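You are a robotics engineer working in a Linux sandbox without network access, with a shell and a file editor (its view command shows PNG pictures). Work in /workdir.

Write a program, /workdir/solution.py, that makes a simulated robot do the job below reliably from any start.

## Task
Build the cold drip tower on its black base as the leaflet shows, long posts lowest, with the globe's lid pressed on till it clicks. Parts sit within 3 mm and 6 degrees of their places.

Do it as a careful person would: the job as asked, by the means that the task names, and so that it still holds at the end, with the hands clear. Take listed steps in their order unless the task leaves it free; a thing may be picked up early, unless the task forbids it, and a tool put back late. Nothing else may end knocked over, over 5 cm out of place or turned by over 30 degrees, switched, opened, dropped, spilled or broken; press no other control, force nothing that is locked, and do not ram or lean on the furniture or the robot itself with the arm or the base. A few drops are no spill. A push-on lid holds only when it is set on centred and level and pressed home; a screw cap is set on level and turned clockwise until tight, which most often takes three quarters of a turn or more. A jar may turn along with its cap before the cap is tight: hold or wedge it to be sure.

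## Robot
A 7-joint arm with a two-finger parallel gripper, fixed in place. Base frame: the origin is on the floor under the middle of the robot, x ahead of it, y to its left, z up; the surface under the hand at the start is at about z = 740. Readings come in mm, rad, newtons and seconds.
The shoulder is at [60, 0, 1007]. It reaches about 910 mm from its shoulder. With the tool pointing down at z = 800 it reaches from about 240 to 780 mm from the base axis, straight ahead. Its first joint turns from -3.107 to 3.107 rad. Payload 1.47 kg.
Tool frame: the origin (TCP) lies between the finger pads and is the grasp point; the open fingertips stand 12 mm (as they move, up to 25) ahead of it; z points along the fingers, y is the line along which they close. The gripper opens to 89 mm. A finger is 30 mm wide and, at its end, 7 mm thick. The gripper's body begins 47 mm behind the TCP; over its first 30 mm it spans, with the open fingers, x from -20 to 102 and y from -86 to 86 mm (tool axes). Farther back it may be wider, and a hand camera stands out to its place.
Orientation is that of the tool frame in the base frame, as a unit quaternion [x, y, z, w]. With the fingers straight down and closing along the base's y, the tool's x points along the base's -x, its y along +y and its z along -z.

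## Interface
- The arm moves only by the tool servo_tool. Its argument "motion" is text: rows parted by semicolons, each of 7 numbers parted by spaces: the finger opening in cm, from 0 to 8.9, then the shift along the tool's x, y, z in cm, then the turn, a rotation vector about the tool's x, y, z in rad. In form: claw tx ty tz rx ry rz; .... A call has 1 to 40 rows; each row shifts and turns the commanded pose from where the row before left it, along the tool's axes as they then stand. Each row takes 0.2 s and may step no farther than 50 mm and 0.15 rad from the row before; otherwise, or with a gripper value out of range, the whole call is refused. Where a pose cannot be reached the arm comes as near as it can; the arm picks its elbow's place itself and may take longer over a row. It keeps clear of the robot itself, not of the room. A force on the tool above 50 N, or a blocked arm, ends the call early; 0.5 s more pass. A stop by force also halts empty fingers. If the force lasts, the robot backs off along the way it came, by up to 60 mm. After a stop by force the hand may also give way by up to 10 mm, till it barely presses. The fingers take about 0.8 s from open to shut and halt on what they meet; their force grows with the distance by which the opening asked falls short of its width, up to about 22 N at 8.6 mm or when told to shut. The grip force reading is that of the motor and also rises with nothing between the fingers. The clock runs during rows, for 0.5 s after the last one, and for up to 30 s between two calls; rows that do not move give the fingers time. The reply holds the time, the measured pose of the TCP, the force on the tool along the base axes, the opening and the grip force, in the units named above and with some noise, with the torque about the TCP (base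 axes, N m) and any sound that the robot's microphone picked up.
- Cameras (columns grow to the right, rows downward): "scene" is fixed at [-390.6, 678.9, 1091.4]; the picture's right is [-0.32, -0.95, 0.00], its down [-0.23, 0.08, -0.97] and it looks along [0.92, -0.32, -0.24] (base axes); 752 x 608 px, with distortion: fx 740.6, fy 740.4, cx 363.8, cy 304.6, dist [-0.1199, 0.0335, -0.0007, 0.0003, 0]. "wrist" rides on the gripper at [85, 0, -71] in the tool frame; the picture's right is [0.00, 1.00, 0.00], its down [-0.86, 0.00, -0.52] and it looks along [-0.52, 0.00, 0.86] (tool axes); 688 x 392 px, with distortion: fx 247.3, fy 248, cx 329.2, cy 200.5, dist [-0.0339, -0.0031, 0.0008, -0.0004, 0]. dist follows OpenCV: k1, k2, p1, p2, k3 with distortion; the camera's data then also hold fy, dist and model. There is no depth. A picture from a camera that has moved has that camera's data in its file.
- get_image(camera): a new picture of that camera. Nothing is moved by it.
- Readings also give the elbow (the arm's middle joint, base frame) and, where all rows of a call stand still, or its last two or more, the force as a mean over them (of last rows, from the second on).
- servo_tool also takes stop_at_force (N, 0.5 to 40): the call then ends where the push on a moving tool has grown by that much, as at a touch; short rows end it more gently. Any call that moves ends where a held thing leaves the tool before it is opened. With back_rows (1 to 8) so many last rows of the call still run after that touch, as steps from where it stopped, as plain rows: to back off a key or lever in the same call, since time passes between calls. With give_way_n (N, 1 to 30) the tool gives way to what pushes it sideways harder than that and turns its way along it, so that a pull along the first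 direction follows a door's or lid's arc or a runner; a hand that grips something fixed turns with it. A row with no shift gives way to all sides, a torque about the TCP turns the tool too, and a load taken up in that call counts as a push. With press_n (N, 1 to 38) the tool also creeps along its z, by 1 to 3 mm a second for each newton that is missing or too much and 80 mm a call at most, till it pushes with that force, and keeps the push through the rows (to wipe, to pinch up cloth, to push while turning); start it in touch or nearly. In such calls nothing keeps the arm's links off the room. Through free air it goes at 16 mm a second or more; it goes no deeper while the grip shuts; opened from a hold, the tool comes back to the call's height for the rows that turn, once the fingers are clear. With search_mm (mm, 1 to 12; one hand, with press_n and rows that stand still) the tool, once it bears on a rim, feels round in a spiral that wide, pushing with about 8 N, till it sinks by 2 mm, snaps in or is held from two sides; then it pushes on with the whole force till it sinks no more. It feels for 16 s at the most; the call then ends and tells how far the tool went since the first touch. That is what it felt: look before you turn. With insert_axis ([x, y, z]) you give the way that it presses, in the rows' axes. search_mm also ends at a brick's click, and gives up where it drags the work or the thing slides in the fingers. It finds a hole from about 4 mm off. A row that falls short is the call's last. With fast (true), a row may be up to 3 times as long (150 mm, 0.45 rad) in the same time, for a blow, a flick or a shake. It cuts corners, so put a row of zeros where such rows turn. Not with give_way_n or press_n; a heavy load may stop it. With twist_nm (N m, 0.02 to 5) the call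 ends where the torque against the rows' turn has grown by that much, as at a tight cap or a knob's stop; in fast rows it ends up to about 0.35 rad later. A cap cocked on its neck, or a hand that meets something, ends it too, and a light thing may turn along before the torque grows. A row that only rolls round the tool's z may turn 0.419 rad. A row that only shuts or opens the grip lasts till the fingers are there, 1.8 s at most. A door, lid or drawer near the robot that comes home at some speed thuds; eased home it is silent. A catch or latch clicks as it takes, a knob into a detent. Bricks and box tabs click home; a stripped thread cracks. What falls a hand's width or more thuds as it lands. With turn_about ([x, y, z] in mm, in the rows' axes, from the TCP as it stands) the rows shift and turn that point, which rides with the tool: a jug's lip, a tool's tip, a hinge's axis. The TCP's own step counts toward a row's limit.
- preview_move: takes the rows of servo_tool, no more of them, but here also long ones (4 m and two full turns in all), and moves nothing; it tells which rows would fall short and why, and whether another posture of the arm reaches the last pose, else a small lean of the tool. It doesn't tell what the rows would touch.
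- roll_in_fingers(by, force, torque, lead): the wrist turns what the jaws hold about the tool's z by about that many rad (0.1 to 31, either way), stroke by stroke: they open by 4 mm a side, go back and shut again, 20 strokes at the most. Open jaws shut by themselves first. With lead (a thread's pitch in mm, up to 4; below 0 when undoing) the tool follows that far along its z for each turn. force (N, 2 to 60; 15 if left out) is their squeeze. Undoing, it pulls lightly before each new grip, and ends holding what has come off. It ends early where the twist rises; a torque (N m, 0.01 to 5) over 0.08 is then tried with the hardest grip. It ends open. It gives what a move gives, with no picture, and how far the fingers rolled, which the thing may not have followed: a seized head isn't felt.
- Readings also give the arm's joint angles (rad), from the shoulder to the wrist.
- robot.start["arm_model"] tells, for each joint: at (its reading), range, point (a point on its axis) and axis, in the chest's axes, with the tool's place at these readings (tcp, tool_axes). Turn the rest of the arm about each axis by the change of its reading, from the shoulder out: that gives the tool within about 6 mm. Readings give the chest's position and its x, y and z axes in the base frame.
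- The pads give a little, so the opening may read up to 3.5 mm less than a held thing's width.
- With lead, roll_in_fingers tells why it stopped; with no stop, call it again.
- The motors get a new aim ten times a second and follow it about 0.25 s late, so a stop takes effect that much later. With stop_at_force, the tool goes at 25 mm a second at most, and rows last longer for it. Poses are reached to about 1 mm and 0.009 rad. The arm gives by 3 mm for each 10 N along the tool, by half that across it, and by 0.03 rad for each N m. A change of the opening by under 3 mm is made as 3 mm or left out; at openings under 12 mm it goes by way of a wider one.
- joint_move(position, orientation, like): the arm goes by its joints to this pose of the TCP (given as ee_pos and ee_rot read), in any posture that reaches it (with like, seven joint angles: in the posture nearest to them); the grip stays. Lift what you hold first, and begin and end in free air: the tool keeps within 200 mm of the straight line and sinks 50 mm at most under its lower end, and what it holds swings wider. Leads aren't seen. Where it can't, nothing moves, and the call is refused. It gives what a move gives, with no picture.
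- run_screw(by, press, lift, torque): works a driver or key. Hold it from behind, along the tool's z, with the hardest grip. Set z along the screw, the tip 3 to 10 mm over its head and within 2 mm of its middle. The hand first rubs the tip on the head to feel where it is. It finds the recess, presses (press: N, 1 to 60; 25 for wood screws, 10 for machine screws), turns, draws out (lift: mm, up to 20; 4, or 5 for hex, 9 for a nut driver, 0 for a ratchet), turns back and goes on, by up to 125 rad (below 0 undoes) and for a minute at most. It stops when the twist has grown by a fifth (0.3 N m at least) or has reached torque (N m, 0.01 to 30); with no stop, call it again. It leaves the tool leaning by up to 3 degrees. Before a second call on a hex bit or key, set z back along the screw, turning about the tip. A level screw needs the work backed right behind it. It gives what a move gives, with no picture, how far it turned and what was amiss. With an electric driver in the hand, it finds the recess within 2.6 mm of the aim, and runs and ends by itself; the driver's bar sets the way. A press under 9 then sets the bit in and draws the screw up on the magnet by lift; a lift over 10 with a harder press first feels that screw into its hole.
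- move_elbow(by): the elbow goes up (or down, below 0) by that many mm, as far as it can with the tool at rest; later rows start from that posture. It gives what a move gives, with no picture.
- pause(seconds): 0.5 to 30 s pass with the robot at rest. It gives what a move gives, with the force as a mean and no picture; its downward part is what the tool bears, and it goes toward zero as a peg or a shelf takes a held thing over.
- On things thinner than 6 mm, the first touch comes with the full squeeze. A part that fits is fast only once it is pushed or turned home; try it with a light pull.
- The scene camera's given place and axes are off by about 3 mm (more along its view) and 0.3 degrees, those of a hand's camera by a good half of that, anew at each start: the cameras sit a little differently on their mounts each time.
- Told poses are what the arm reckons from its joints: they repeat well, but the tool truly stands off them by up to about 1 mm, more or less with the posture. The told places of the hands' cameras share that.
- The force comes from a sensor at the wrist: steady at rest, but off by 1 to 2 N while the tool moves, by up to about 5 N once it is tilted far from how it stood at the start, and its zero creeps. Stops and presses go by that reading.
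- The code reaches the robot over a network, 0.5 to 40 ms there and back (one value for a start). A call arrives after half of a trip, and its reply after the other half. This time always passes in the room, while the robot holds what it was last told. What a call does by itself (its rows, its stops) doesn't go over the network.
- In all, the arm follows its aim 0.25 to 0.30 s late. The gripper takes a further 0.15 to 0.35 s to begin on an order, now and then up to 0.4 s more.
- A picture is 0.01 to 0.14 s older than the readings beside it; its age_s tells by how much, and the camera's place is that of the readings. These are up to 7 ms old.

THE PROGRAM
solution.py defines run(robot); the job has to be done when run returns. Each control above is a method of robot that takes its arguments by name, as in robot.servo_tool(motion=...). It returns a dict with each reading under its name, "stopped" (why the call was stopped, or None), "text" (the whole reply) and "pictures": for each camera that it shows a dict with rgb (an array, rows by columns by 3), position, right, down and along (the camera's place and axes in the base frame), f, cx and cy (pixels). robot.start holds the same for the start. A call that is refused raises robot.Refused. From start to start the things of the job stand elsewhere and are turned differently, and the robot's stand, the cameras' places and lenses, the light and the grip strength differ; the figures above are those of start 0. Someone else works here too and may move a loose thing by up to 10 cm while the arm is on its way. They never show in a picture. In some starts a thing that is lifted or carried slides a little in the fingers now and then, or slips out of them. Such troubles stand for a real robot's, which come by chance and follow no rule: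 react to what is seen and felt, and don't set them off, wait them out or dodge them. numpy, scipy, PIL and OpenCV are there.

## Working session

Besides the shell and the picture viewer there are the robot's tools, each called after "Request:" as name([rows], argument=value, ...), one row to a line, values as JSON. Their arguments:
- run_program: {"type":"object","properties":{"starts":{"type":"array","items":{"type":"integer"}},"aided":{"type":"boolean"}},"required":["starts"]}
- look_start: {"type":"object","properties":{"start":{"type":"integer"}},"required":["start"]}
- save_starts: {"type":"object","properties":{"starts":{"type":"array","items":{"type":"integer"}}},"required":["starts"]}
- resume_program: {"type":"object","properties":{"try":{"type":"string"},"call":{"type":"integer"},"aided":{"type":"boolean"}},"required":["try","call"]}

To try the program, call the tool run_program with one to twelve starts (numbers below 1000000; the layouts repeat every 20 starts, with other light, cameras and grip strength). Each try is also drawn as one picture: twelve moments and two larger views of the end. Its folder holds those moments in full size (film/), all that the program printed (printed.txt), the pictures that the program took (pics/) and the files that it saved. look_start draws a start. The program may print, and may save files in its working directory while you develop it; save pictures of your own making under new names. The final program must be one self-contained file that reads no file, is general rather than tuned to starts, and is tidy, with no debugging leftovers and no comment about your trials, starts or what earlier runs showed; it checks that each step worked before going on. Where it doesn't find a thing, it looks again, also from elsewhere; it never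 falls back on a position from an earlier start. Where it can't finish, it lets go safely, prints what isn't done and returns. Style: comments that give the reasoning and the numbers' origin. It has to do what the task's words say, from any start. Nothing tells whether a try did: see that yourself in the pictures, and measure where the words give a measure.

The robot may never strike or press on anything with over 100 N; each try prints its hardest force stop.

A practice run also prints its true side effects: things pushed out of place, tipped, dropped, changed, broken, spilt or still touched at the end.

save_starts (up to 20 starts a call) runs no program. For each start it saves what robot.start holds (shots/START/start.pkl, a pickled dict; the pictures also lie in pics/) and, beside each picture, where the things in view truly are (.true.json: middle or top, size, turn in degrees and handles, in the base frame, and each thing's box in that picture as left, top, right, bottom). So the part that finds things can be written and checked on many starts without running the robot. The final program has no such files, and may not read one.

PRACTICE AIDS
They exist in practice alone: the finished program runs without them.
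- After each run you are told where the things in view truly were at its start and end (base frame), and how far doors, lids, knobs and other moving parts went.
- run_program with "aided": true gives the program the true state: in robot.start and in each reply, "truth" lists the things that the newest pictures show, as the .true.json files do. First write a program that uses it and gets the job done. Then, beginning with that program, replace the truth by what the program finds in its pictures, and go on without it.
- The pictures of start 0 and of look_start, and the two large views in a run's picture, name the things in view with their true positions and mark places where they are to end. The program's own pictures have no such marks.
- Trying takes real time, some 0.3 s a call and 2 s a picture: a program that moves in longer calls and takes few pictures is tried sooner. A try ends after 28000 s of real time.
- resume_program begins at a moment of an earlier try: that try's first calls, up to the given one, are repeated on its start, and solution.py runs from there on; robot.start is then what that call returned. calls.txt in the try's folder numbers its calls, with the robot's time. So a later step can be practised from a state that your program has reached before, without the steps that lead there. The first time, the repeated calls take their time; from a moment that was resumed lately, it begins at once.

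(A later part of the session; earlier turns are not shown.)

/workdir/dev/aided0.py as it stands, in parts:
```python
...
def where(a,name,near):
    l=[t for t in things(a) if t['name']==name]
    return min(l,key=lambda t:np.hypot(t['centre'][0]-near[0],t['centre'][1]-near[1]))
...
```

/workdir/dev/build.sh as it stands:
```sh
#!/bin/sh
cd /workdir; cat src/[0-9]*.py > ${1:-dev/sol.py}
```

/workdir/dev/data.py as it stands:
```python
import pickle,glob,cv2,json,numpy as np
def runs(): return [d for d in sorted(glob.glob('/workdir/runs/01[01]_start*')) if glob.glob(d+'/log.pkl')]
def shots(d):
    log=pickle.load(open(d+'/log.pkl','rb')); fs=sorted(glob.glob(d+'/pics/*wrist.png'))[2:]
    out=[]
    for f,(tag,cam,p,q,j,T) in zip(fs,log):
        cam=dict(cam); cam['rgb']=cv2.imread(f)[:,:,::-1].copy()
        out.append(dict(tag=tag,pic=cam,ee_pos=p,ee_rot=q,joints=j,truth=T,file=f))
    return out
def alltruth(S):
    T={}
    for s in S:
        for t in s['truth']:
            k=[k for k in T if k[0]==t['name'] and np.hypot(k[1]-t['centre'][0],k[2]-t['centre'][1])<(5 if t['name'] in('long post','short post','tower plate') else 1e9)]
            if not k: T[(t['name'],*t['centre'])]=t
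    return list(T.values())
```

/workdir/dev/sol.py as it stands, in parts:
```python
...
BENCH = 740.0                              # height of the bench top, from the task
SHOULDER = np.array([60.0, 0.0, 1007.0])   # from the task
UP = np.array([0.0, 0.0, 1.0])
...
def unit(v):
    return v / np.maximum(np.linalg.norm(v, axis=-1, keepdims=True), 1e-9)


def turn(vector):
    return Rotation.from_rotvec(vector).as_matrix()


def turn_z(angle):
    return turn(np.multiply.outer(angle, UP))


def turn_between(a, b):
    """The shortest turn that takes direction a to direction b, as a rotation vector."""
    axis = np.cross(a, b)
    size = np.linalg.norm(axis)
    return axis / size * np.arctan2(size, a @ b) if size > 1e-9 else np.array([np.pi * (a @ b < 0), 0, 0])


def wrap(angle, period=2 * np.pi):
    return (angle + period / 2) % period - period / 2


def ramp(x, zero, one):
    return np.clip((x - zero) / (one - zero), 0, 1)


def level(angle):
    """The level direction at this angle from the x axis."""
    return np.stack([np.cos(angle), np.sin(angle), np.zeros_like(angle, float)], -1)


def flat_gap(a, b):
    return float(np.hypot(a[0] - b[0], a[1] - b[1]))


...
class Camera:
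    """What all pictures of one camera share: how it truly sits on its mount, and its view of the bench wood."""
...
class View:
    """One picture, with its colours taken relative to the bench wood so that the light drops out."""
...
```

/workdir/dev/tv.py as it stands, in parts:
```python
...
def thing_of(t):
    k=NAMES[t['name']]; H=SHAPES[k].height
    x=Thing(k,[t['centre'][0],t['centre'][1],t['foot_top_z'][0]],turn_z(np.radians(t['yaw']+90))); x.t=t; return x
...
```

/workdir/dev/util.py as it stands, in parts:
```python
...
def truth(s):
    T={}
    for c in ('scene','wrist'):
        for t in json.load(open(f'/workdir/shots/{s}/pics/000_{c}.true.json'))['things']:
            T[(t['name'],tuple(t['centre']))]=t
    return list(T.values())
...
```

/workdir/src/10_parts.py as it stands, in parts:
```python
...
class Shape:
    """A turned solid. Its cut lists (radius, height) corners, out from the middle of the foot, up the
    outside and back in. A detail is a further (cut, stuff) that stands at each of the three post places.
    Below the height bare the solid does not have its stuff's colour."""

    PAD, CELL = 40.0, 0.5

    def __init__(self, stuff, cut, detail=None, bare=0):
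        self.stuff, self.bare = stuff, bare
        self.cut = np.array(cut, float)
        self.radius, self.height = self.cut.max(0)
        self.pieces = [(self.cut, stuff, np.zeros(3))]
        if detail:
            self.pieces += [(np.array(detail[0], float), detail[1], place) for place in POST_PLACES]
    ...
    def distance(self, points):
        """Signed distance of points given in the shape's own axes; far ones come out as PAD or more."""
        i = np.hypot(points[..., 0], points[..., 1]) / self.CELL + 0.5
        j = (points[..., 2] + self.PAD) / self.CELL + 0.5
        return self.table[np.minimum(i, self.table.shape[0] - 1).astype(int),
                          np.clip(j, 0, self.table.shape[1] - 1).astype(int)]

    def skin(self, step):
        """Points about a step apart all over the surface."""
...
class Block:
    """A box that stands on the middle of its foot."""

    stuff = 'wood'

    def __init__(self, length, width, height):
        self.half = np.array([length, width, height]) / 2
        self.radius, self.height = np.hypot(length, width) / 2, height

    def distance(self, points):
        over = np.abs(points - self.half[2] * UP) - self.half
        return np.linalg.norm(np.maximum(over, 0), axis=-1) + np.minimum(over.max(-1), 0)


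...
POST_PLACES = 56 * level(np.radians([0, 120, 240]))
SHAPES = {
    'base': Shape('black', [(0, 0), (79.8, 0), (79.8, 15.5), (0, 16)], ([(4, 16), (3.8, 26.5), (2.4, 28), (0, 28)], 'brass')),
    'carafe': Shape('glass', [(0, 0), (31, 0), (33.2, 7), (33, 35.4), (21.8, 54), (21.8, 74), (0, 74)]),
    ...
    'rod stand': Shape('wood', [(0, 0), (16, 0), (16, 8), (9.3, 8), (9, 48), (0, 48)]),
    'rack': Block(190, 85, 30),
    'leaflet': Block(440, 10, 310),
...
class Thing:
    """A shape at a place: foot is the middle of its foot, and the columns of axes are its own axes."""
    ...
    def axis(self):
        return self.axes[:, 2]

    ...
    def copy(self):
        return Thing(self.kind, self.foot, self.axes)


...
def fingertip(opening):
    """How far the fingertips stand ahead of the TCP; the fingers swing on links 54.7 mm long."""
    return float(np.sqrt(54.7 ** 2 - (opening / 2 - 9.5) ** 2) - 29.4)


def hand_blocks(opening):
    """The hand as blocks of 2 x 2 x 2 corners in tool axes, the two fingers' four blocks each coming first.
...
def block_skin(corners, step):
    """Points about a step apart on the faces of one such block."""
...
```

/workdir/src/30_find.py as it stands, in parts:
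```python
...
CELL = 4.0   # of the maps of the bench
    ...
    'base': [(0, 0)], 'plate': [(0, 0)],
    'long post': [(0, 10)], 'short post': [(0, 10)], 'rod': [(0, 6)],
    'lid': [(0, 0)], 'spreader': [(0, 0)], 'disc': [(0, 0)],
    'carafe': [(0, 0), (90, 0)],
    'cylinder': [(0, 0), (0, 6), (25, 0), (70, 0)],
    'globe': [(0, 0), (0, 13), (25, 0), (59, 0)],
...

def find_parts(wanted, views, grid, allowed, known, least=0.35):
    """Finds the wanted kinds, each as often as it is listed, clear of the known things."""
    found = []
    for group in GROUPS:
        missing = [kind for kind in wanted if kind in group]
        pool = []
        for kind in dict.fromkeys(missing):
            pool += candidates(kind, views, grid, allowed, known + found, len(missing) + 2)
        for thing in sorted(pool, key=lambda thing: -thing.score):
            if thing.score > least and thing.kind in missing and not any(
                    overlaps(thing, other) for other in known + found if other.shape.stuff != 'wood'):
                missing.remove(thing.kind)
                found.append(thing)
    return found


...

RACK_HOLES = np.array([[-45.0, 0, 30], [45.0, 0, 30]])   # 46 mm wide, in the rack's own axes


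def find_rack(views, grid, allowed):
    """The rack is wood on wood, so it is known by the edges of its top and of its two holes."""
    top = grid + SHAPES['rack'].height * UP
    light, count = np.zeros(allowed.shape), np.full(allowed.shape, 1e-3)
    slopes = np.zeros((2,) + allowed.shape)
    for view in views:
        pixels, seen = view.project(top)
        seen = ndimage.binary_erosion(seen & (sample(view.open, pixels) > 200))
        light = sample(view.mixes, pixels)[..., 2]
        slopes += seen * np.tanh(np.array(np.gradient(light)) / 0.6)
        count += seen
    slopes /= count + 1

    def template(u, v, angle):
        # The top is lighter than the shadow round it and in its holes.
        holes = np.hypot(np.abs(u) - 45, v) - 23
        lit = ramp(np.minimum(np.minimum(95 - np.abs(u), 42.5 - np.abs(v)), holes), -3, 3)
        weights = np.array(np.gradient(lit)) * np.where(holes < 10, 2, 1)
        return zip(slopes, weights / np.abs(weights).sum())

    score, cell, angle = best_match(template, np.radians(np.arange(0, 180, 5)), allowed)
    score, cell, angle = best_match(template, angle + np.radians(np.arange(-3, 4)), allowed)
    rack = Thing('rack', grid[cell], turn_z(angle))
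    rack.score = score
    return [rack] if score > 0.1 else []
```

```bash
cd /workdir && python3 - <<'E'
s=open('src/10_parts.py').read()
s=s.replace("PAD, CELL = 40.0, 0.5","PAD, CELL = 80.0, 0.5")
s=s.replace('''    """A box that stands on the middle of its foot."""

    stuff = 'wood'

    def __init__(self, length, width, height):
        self.half''','''    """A box that stands on the middle of its foot, with 46 mm holes at these places in its top."""

    stuff = 'wood'

    def __init__(self, length, width, height, holes=()):
        self.pieces = [(np.array([(30.0, 0), (23, 0), (23, -10)]), None, place) for place in holes]
        self.half''')
s=s.replace("'rack': Block(190, 85, 30),","'rack': Block(190, 85, 30, RACK_HOLES),")
s=s.replace("SHAPES = {\n","RACK_HOLES = np.array([[-45.0, 0, 30], [45.0, 0, 30]])\nSHAPES = {\n")
open('src/10_parts.py','w').write(s)
s=open('src/30_find.py').read()
s=s.replace('''RACK_HOLES = np.array([[-45.0, 0, 30], [45.0, 0, 30]])   # 46 mm wide, in the rack's own axes


''','')
s=s.replace("    light, count = np.zeros(allowed.shape), np.full(allowed.shape, 1e-3)\n    slopes = np.zeros((2,) + allowed.shape)","    slopes, count = np.zeros((2,) + allowed.shape), np.zeros(allowed.shape)")
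s=s.replace('''    rack = Thing('rack', grid[cell], turn_z(angle))
    rack.score = score
    return [rack] if score > 0.1 else []''','''    return [Thing('rack', grid[cell], turn_z(angle))] if score > 0.2 else []''')
s=s.replace("len(missing) + 2)","2 * len(missing) + 1)").replace("least=0.35","least=0.3")
open('src/30_find.py','w').write(s)
E
cat > src/40_plan.py <<'E'
# ------------------------------------------------------------------------------------------- planning

DOWN = np.diag([1.0, -1.0, -1.0])   # the tool pointing down with its camera on the +x side
CAMERA_PLACE = np.array([85.0, 0.0, -71.0])                                      # in tool axes, from the task
CAMERA_AXES = np.array([[0, 1, 0], [-0.857, 0, -0.515], [-0.515, 0, 0.857]]).T   # right, down, along


def to_polar(tcp, tool):
    """A pose as seen from the shoulder's axis: distance, bearing, height, the tool's lean (about the outward
    and the sideways direction; below 0 about the latter points it outward) and its twist (0: camera outward)."""
    bearing = np.arctan2(tcp[1], tcp[0] - SHOULDER[0])
    local = turn_z(-bearing) @ tool @ DOWN
    lean = turn_between(UP, local[:, 2])
    twist = turn(-lean) @ local
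    return np.array([flat_gap(tcp, SHOULDER), bearing, tcp[2], lean[0], lean[1], np.arctan2(twist[1, 0], twist[0, 0])])


def from_polar(polar):
    polar = np.asarray(polar, float)
    tcp = SHOULDER * [1, 1, 0] + polar[..., :1] * level(polar[..., 1]) + polar[..., 2:3] * UP
    return tcp, turn_z(polar[..., 1]) @ turn(polar[..., 3:6] * [1, 1, 0]) @ turn_z(polar[..., 5]) @ DOWN


def dot(a, b):
    return np.sum(a * b, -1, keepdims=True)


def posture(tcp, tool):
    """How the arm stands at each pose with its elbow up: elbow, wrist, flange, and a strain that is 0 in
    comfort and 1 at a limit. The lengths are those of the arm's model: upper arm 297.7, forearm 351.2 with its
    axis 12.75 degrees off the line to the wrist, then 76 across and 247 along the tool."""
    along = tool[..., 2]
    flange = tcp - 247 * along
    outward = unit(np.cross(along, np.cross(UP, flange - SHOULDER)))
    across = outward
    for _ in range(4):
        wrist = flange - 76 * across
        span = np.linalg.norm(wrist - SHOULDER, axis=-1, keepdims=True)
        line = (wrist - SHOULDER) / span
        above = unit(UP - line * line[..., 2:])
        cosine = np.clip((297.7 ** 2 + span ** 2 - 351.2 ** 2) / (2 * 297.7 * span), -1, 1)
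        elbow = SHOULDER + 297.7 * (cosine * line + np.sqrt(1 - cosine ** 2) * above)
        forearm = unit(wrist - elbow)
        forearm = np.cos(0.2225) * forearm + np.sin(0.2225) * np.cross(np.cross(above, line), forearm)
        bend = forearm - along * dot(forearm, along)
        across = unit(bend + 0.05 * outward)
    roll = np.arctan2(dot(np.cross(across, tool[..., 0]), along), dot(across, tool[..., 0]))
    strains = [ramp(span, 590, 640), ramp(span, 290, 215),                    # stretched out, folded up
               ramp(np.linalg.norm(bend, axis=-1, keepdims=True), 0.45, 0.16),   # the wrist straight, where it flips
               ramp(dot(forearm, along), -0.3, -0.75),                        # the wrist bent back on the forearm
               ramp(dot(across, outward), 0.2, -0.5),                         # the forearm rolled over
               ramp(np.abs(roll), 1.7, 2.65)]                                 # the last joint ends at 3.05
    return elbow, wrist, flange, np.max(strains, 0)[..., 0]


HAND_POINTS = {}


def hand_points(opening):
    """Points on the hand, and how far the hand may stand out between them and past its rough model."""
    opening = round(2 * opening) / 2
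    if opening not in HAND_POINTS:
        blocks = hand_blocks(opening)
        fine = [index < 8 and index % 4 < 2 for index in range(len(blocks))]
        skins = [block_skin(corners, 5 if near else 10) for corners, near in zip(blocks, fine)]
        HAND_POINTS[opening] = np.concatenate(skins), np.repeat(np.where(fine, 0.0, 2.5), [len(skin) for skin in skins])
    return HAND_POINTS[opening]


def room(points, slack, things, bench=True):
    """For each row of points, the least distance to the things and to the bench, less the points' slack."""
    least = (points[..., 2] - BENCH - slack).min(-1) if bench else np.full(points.shape[:-2], 99.0)
    low, high = points.min(-2), points.max(-2)
    for thing in things:
        gap = np.linalg.norm(np.maximum(np.maximum(low - thing.middle, thing.middle - high), 0), axis=-1)
        near = gap < thing.span + 40 + np.max(slack)
        if near.any():
            least[near] = np.minimum(least[near], (thing.distance(points[near]) - slack).min(-1))
    return least


def hand_room(tcp, tool, opening, things, bench=True):
    points, slack = hand_points(opening)
    return room(tcp[:, None] + points @ tool.transpose(0, 2, 1), slack, things, bench)


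def arm_room(tcp, tool, things):
    """The same for the forearm and wrist, taken as 110 and 92 mm thick; the elbow strays a little from the top."""
    elbow, wrist, flange, _ = posture(tcp, tool)
    spine = np.concatenate([np.linspace(elbow, wrist, 14, axis=1), np.linspace(wrist, flange, 4, axis=1),
                            np.linspace(flange, tcp - 170 * tool[..., 2], 4, axis=1)], 1)
    return room(spine, np.r_[np.full(14, 55.0), np.full(8, 46.0)], things)


# How each kind is held: the height on it where the pads' middle goes, its width there, how far the fingertips
# reach past that, and how far it is lifted and lowered in a straight line to clear its seat.
HOLDS = {
    'carafe': (65, 43.6, 8, 25), 'long post': (80, 18, 12, 25), 'short post': (56, 18, 12, 25),
    'plate': (6.5, 53.7, 5, 35), 'cylinder': (62, 53.7, 10, 40), 'disc': (31, 11.7, 4.5, 55),
    'spreader': (11.5, 55.8, 4.5, 20), 'globe': (87, 47.3, 8, 35), 'lid': (12.5, 51.7, 5.5, 20), 'rod': (90, 18, 5.5, 92),
}
BACK_OFF = 55.0   # the hand comes and goes along its own axis over this distance


class Grasp:
    """A pose of the hand on a thing, with the opening that it comes and goes with."""

    def __init__(self, tcp, tool, opening, pitch, spin, cost):
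        self.tcp, self.tool, self.opening, self.pitch, self.spin, self.cost = tcp, tool, opening, pitch, spin, cost

    def backed_off(self, distance=BACK_OFF):
        return self.tcp - distance * self.tool[:, 2], self.tool


def grasp_poses(thing, pitch, spins):
    """Poses that pinch a thing across its axis, pitched about the line between the pads and spun about the axis."""
    height, width, bite, _ = HOLDS[thing.kind]
    spun = thing.axes @ turn_z(spins)
    tool = spun @ turn([0, -pitch, 0]) @ DOWN
    # A plate is too wide for the hand, so one finger goes into its hole. The flat pad meets the hole's wall
    # with its corners, 17 mm from the middle, and the other pad meets the rim at 71.
    pinch = thing.foot + height * thing.axis + (44 * spun[..., 1] if thing.kind == 'plate' else 0)
    # Pitched fingers take the thing nearer their lower corner, which keeps that corner off what lies beneath.
    return pinch - tool @ [-8 * np.sin(pitch), 0, fingertip(width) - bite], tool


def best_grasp(thing, pitch, others, spins=None, placing=False):
    """The best way for the hand to stand on a thing at this pitch, or None."""
    _, width, _, rise = HOLDS[thing.kind]
    spins = np.radians(np.arange(0, 360, 10)) if spins is None else np.asarray(spins)
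    tcp, tool = grasp_poses(thing, pitch, spins)
    back, above = tcp - BACK_OFF * tool[..., 2], tcp + rise * UP
    strain = np.max([posture(place, tool)[3] for place in (tcp, back, above)], 0)
    keep = np.flatnonzero(strain < 1)
    if len(keep) == 0 or hand_room(tcp[:1], tool[:1], width + 1.5, [thing], bench=False)[0] < -0.6:
        return None
    tcp, tool, back, above, spins = tcp[keep], tool[keep], back[keep], above[keep], spins[keep]
    twist = np.array([to_polar(*pose)[5] for pose in zip(tcp, tool)])
    cost = 3 * strain[keep] ** 2 + 0.15 * twist ** 2 + 1.5 * np.arccos(np.clip(-tool[:, 2, 2], -1, 1)) ** 2
    links = np.min([arm_room(place, tool, others) for place in (tcp, back)], 0)
    shut = np.min([hand_room(place, tool, width, others) for place in (tcp, above)], 0)
    cost += np.where(links > 0, 4 * ramp(links, 30, 0) ** 2, np.inf)
    cost[hand_room(tcp, tool, width, []) < 0.8] = np.inf
    best = None
    for gap in (3.0, 6.0) if placing else (4.0, 7.0, 10.0):
        opening = min(width + 2 * gap, 88)
        clear = np.minimum(shut, hand_room(tcp, tool, opening, others, bench=False))
        clear = np.minimum(shut if placing else clear, clear)
        way = np.min([hand_room(tcp + share * (back - tcp), tool, opening, others) for share in (0.25, 0.5, 1)], 0)
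        clear = np.minimum(np.minimum(clear, way), 99)
        total = cost + np.where(clear > (-2.5 if placing else 0.5), 3 * ramp(clear, 8, -2.5) ** 2, np.inf) + 0.6 / gap
        i = np.argmin(total)
        if np.isfinite(total[i]) and (best is None or total[i] < best.cost):
            best = Grasp(tcp[i], tool[i], opening, pitch, spins[i], total[i])
    return best


def plan_move(thing, goal, others, others_then=None):
    """The best pair of grasps that takes a thing from where it is to its goal, or None. The pitch has to be the
    same at both ends; the spin is free, except that a plate has to meet the posts with its holes."""
    others_then = others if others_then is None else others_then
    best, least = None, np.inf
    for degrees in sorted(range(-96, 97, 8), key=abs):
        pitch = np.radians(degrees)
        if pitch ** 2 > least:
            break
        if thing.kind == 'plate':
            # The pad on the rim stays clear of the small holes, where the posts' pins come through.
            pairs = [(best_grasp(thing, pitch, others, offset + THIRDS), best_grasp(goal, pitch, others_then, offset + THIRDS, True))
                     for offset in np.radians([-60, -45, -30, -15, 0])]
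        else:
            pick = best_grasp(thing, pitch, others)
            pairs = [(pick, pick and best_grasp(goal, pitch, others_then, placing=True))]
        for pick, place in pairs:
            if pick and place and pick.cost + place.cost + pitch ** 2 < least:
                best, least = (pick, place), pick.cost + place.cost + pitch ** 2
    return best


THIRDS = np.radians([0, 120, 240])


def polar_path(corners):
    """Poses along straight lines in polar terms, a row of the servo apart at most."""
    steps = [corners[0][None]]
    for a, b in zip(corners[:-1], corners[1:]):
        change = np.abs(b - a)
        length = np.linalg.norm([change[0], change[2], change[1] * max(a[0], b[0])])
        count = int(max(length / 36, (np.linalg.norm(change[3:5]) + change[5] + change[1]) / 0.13)) + 1
        steps.append(np.linspace(a, b, count + 1)[1:])
    return from_polar(np.concatenate(steps))


def plan_path(start, end, opening, load, things):
    """A path between two polar poses: the lowest one that is in reach and leaves 25 mm round the hand, the arm
    and the load (points in tool axes), or near its ends about as much as there is at those ends."""

    def raised(polar, height, ease):
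        """A pose over this one; where that is out of reach it is drawn in, and its lean is eased."""
        polar = polar.copy()
        polar[2] = max(polar[2], height)
        polar[3:5] *= ease
        while polar[0] > 300 and np.linalg.norm(posture(*from_polar(polar))[1] - SHOULDER) > 625:
            polar[0] -= 10
        return polar

    best, least = None, np.inf
    lowest = min(start[2], end[2])
    for height in [lowest, *np.arange(max(start[2], end[2]), 1240, 35)]:
        for ease in (1.0, 0.4) if np.abs([start[3:5], end[3:5]]).max() > 0.2 else (1.0,):
            tcp, tool = polar_path([start, raised(start, height, 1), raised(start, height, ease),
                                    raised(end, height, ease), raised(end, height, 1), end])
            clear = np.minimum(hand_room(tcp, tool, opening, things), arm_room(tcp, tool, things))
            if len(load):
                clear = np.minimum(clear, room(tcp[:, None] + load @ tool.transpose(0, 2, 1), 0, things))
            wanted = np.minimum(25, np.min([np.maximum(clear[i], 0) - 1 + 0.2 * np.linalg.norm(tcp - tcp[i], axis=1) for i in (0, -1)], 0))
            strain = posture(tcp, tool)[3]
            flaw = np.max(wanted - clear, initial=0) + 15 * (strain[1:-1] >= 1).any()
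            if flaw + (height - lowest) / 100 < least:
                best, least = (tcp, tool, float(clear[1:-1].min())), flaw + (height - lowest) / 100
            if flaw == 0:
                return best
    return best


def looking_at(point, eye, twist=0.0):
    """The tool's pose with its camera at eye and the point a little above the picture's middle, where the
    fingers do not cover it. The camera is on the hand's outer side, or so much twisted away from there."""
    sight = unit(point - eye)
    right = turn_z(twist) @ unit(np.cross(eye - SHOULDER, UP))
    right = unit(right - sight * (right @ sight))
    along = turn(-0.25 * right) @ sight
    tool = Rotation.from_matrix(np.c_[right, np.cross(along, right), along] @ CAMERA_AXES.T).as_matrix()
    return eye - tool @ CAMERA_PLACE, tool


E
cat > src/50_arm.py <<'E'
# -------------------------------------------------------------------------------------------- the arm

class Arm:
    """Moves the hand by poses in the base frame, and takes the pictures."""

    def __init__(self, robot):
        self.robot = robot
        self.read(robot.start)
        self.aim = (self.tcp, self.tool)   # the pose that the robot holds as commanded
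        self.opening = min(self.reply['width'], 89.0)
        self.cameras = {'wrist': Camera(), 'scene': Camera()}
        self.heard = ''

    def read(self, reply):
        self.reply = reply
        self.tcp = np.array(reply['ee_pos'], float)
        self.tool = Rotation.from_quat(reply['ee_rot']).as_matrix()
        self.width = float(reply['width'])

    def polar(self):
        """The commanded pose in polar terms. The twist is counted the way round that the last joint took."""
        polar = to_polar(*self.aim)
        roll = self.reply['joint angles'][6]
        polar[5] = wrap(polar[5] + roll) - roll
        return polar

    def servo(self, poses, rest=0, **options):
        """Runs through the poses, one row each, and rests for some rows. Gives the reason if it was stopped."""
        poses = list(poses)
        poses += [poses[-1] if poses else self.aim] * rest
        for first in range(0, len(poses), 40):
            rows = []
            for tcp, tool in poses[first:first + 40]:
                shift = (tcp - self.aim[0]) @ self.aim[1]
                spin = Rotation.from_matrix(self.aim[1].T @ tool).as_rotvec()
                rows.append(' '.join('%.5f' % value for value in (self.opening / 10, *shift / 10, *spin)))
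                self.aim = (tcp, tool)
            self.read(self.robot.servo_tool(motion='; '.join(rows), **options))
            self.heard += str(self.reply.get('heard', ''))
            if self.reply['stopped'] or options.get('press_n') or np.linalg.norm(self.tcp - self.aim[0]) > 8:
                self.aim = (self.tcp, self.tool)
                return self.reply['stopped'] or (None if options.get('press_n') else 'the arm fell short')
        # Rows are relative, so the commanded pose is only reckoned. The joints move in steps of about 1 mm at
        # the tool; taking over half of what is read keeps the reckoning true without chasing those steps.
        if rest:
            lag = Rotation.from_matrix(self.aim[1].T @ self.tool).as_rotvec()
            self.aim = ((self.aim[0] + self.tcp) / 2, self.aim[1] @ turn(lag / 2))
        return None

    def line(self, tcp, tool=None, step=30.0, rest=1, **options):
        """A straight move in steps of so many mm."""
        start, axes = self.aim
        spin = Rotation.from_matrix(axes.T @ (axes if tool is None else tool)).as_rotvec()
        count = int(max(np.linalg.norm(tcp - start) / step, np.linalg.norm(spin) / 0.13)) + 1
        return self.servo([(start + share * (tcp - start), axes @ turn(share * spin)) for share in np.arange(1, count + 1) / count],
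                          rest, **options)

    def trim(self, tcp, tool, within=0.45):
        """Steps on until the pose that is read, not only the commanded one, is the wanted one."""
        for _ in range(3):
            spin = Rotation.from_matrix(tool @ self.tool.T).as_rotvec()
            if np.linalg.norm((tcp - self.tcp) * [1, 1, 0.3]) < within and np.linalg.norm(spin) < 0.006:
                return
            self.line(self.aim[0] + tcp - self.tcp, turn(spin) @ self.aim[1])

    def grip(self, opening):
        self.opening = float(np.clip(opening, 0, 89))
        self.servo([], rest=2)

    def view(self, name='wrist'):
        picture = self.robot.get_image(camera=name)['pictures'][name]
        return View(picture, self.cameras[name], (self.tcp, self.tool, self.width) if name == 'wrist' else None)


E
dev/build.sh; cat > dev/t4.py <<'E'
from tv import *
import time
# posture model against the logged joints
E=[]
for d in runs()[:3]:
    for s in shots(d):
        p=np.array(s['ee_pos']); R=Rotation.from_quat(s['ee_rot']).as_matrix(); e,w,f,st=posture(p[None],R[None]); E.append([st[0],s['joints'][5],s['joints'][4],s['joints'][6],to_polar(p,R)[5]])
print(np.array(E)[8:26:2])
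def world(n):
    import util
    T=[]
    for t in util.truth(n):
        x=thing_of(t)
        if t['tilt']<4 and not any(flat_gap(x.foot,y.foot)<3 for y in T): T.append(x)
    return T
for n in (0,5,18):
    T=world(n); base=[t for t in T if t.kind=='base'][0]; c=base.foot*[1,1,0]
    steps=[('carafe',c+756*UP)]+[('long post',base.place(p)+16*UP) for p in POST_PLACES]+[('plate',c+852*UP),('cylinder',c+836*UP),('disc',c+867*UP),('spreader',c+904*UP)]+[('short post',base.place(p)+124*UP) for p in POST_PLACES]+[('plate',c+934*UP),('globe',c+925*UP),('lid',c+1014*UP),('rod',c+953*UP)]
    done=[]; print(n,'tower r',round(flat_gap(c,SHOULDER)))
    for k,f in steps:
        x=[t for t in T if t.kind==k and t not in done]
        if not x: continue
        x=x[0]; g=Thing(k,f,base.axes); t0=time.time(); P=plan_move(x,g,[t for t in T if t is not x]); t1=time.time()
        if P:
            a,b=P; rise=HOLDS[k][3]; load=(x.place(x.shape.skin(8))-a.tcp)@a.tool
            path=plan_path(to_polar(a.tcp+rise*UP,a.tool),to_polar(b.tcp+rise*UP,b.tool),HOLDS[k][1],load,[t for t in T if t is not x])
            print(' ',k,round(flat_gap(x.foot,SHOULDER)),'pitch %d cost %.1f %.1f open %.0f %.0f tw %.1f %.1f'%(np.degrees(a.pitch),a.cost,b.cost,a.opening,b.opening,to_polar(a.tcp,a.tool)[5],to_polar(b.tcp,b.tool)[5]),'path',len(path[0]),round(path[0][:,2].max()),round(path[2]),'%.1f %.1f s'%(t1-t0,time.time()-t1))
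        else: print(' ',k,round(flat_gap(x.foot,SHOULDER)),'NONE')
        x.foot,x.axes=g.foot,g.axes; done.append(x)
E
cd dev; python3 t4.py
```

```text
[[ 0.    0.54  0.8  -0.73 -0.01]
 [ 0.    0.45  0.63 -0.58 -0.03]
 [ 1.    0.72  0.01 -0.34  0.07]
 [ 0.    0.64  0.91 -0.73 -0.05]
 [ 0.    0.62  0.88 -0.75 -0.01]
 [ 0.    0.64  0.73 -0.58 -0.03]
 [ 0.    0.45  0.54 -0.57  0.01]
 [ 0.    0.62  0.84 -0.68 -0.05]
 [ 0.65  0.51  0.34 -0.48  0.04]]
0 tower r 550
  carafe 732 pitch 16 cost 0.2 0.3 open 64 56 tw 0.1 0.5 path 22 967 40 1.5 0.1 s
  long post 548 pitch 0 cost 0.1 0.1 open 38 30 tw 0.0 0.2 path 21 979 25 1.6 0.0 s
  long post 596 pitch 0 cost 0.1 0.1 open 38 30 tw 0.1 -0.3 path 26 1014 25 2.2 0.1 s
  long post 645 pitch 0 cost 0.1 0.1 open 38 30 tw -0.0 -0.0 path 21 944 25 1.5 0.0 s
  plate 422 pitch 0 cost 1.2 0.1 open 74 66 tw 0.2 -0.4 path 19 946 52 1.1 0.0 s
  cylinder 341 pitch -8 cost 0.1 0.1 open 74 66 tw 0.0 -0.0 path 14 986 47 2.0 0.0 s
  disc 618 pitch 0 cost 0.1 2.2 open 32 18 tw 0.3 -0.0 path 21 1009 37 4.2 0.0 s
  spreader 712 pitch 8 cost 0.5 1.3 open 76 68 tw -0.1 -0.0 path 17 988 36 3.4 0.0 s
  short post 512 pitch 0 cost 0.1 0.2 open 38 30 tw -0.1 -0.8 path 19 958 14 2.0 0.0 s
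  short post 562 pitch 0 cost 0.1 0.2 open 38 30 tw -0.0 0.8 path 25 1063 20 1.9 0.1 s
  short post 615 pitch 0 cost 0.1 0.1 open 38 30 tw 0.0 -0.0 path 19 958 14 1.4 0.0 s
  plate 632 pitch 0 cost 1.2 0.1 open 74 66 tw 0.4 -0.4 path 20 1028 68 1.1 0.0 s
  globe 634 pitch 0 cost 0.1 0.1 open 67 59 tw -0.0 -0.0 path 18 1097 49 1.1 0.0 s
  lid 512 pitch 0 cost 0.1 1.0 open 72 64 tw 0.1 -0.0 path 23 1099 48 2.5 0.0 s
  rod 654 pitch 8 cost 0.1 0.7 open 38 30 tw -0.0 -0.0 path 21 1190 48 1.7 0.0 s
5 tower r 505
  carafe 414 pitch 0 cost 0.1 0.1 open 64 56 tw 0.1 -0.1 path 13 862 25 1.1 0.0 s
  long post 578 pitch 0 cost 0.1 0.1 open 38 30 tw -0.0 0.2 path 23 979 25 1.7 0.1 s
  long post 617 pitch 0 cost 0.1 0.1 open 38 30 tw 0.0 0.2 path 28 1014 25 1.5 0.1 s
  long post 658 pitch 8 cost 0.1 0.1 open 38 30 tw -0.1 -0.0 path 23 944 25 1.9 0.0 s
  plate 435 pitch 0 cost 1.2 0.1 open 74 66 tw -0.4 -0.3 path 17 946 14 1.2 0.1 s
  cylinder 442 pitch 0 cost 0.1 0.1 open 74 66 tw 0.1 -0.1 path 19 985 45 1.3 0.0 s
  disc 358 pitch 0 cost 0.1 2.2 open 32 18 tw -0.2 -0.1 path 14 1009 47 5.1 0.0 s
  spreader 673 pitch 0 cost 0.2 1.3 open 76 68 tw 0.0 -0.1 path 23 988 53 2.8 0.0 s
  short post 532 pitch 0 cost 0.1 0.3 open 38 30 tw 0.0 -1.0 path 22 958 14 2.7 0.0 s
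  short post 574 pitch 0 cost 0.1 0.1 open 38 30 tw -0.1 0.6 path 27 1063 20 2.1 0.1 s
  short post 619 pitch 0 cost 0.1 0.1 open 38 30 tw 0.0 -0.0 path 21 958 14 1.4 0.0 s
  plate 657 pitch 0 cost 1.3 0.1 open 74 66 tw 0.2 -0.6 path 19 993 21 1.1 0.2 s
  globe 533 pitch 0 cost 0.1 0.1 open 67 59 tw -0.0 -0.1 path 17 1097 49 1.3 0.0 s
  lid 310 pitch -8 cost 0.5 1.0 open 72 64 tw 0.1 -0.1 path 18 1064 12 3.5 0.1 s
  rod 535 pitch 0 cost 0.1 0.3 open 38 30 tw 0.1 -0.1 path 21 1190 48 1.7 0.0 s
18 tower r 589
  carafe 700 pitch 8 cost 0.1 0.1 open 64 56 tw -0.0 -0.0 path 19 967 37 1.4 0.0 s
  long post 449 pitch 0 cost 0.1 0.1 open 38 30 tw 0.0 -0.1 path 21 979 25 1.7 0.1 s
  long post 506 pitch 0 cost 0.1 0.1 open 38 30 tw 0.1 0.1 path 26 1014 25 1.7 0.1 s
  long post 563 pitch 0 cost 0.1 0.1 open 38 30 tw 0.1 -0.1 path 22 979 25 1.5 0.0 s
  plate 485 pitch 0 cost 1.5 0.1 open 74 66 tw -1.5 0.4 path 26 946 38 1.4 0.0 s
  cylinder 863 pitch 48 cost 4.1 1.2 open 74 66 tw 0.4 -0.6 path 26 986 44 0.7 0.1 s
  disc 657 pitch 0 cost 0.1 2.2 open 32 18 tw -0.1 -0.0 path 20 1009 47 3.5 0.0 s
  spreader 626 pitch 0 cost 0.1 1.3 open 76 68 tw -0.0 -0.0 path 23 988 53 2.6 0.0 s
  short post 432 pitch 0 cost 0.1 0.1 open 38 30 tw -0.0 -0.3 path 17 958 14 1.5 0.0 s
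  short post 492 pitch 0 cost 0.1 0.3 open 38 30 tw -0.0 -1.2 path 28 1063 20 2.5 0.1 s
  short post 550 pitch 8 cost 0.1 0.1 open 38 30 tw 0.0 0.1 path 18 958 14 1.6 0.0 s
  plate 713 pitch 0 cost 1.5 0.1 open 74 66 tw 1.1 0.2 path 22 1028 56 0.9 0.0 s
  globe 706 pitch 16 cost 0.2 0.2 open 67 59 tw -0.1 -0.0 path 15 1097 42 1.8 0.1 s
  lid 436 pitch 8 cost 0.5 1.0 open 72 64 tw 1.1 -0.0 path 24 1099 19 5.8 0.1 s
  rod 795 pitch 32 cost 0.7 2.1 open 38 30 tw 0.0 -0.0 path 23 1154 12 1.5 0.1 s
```

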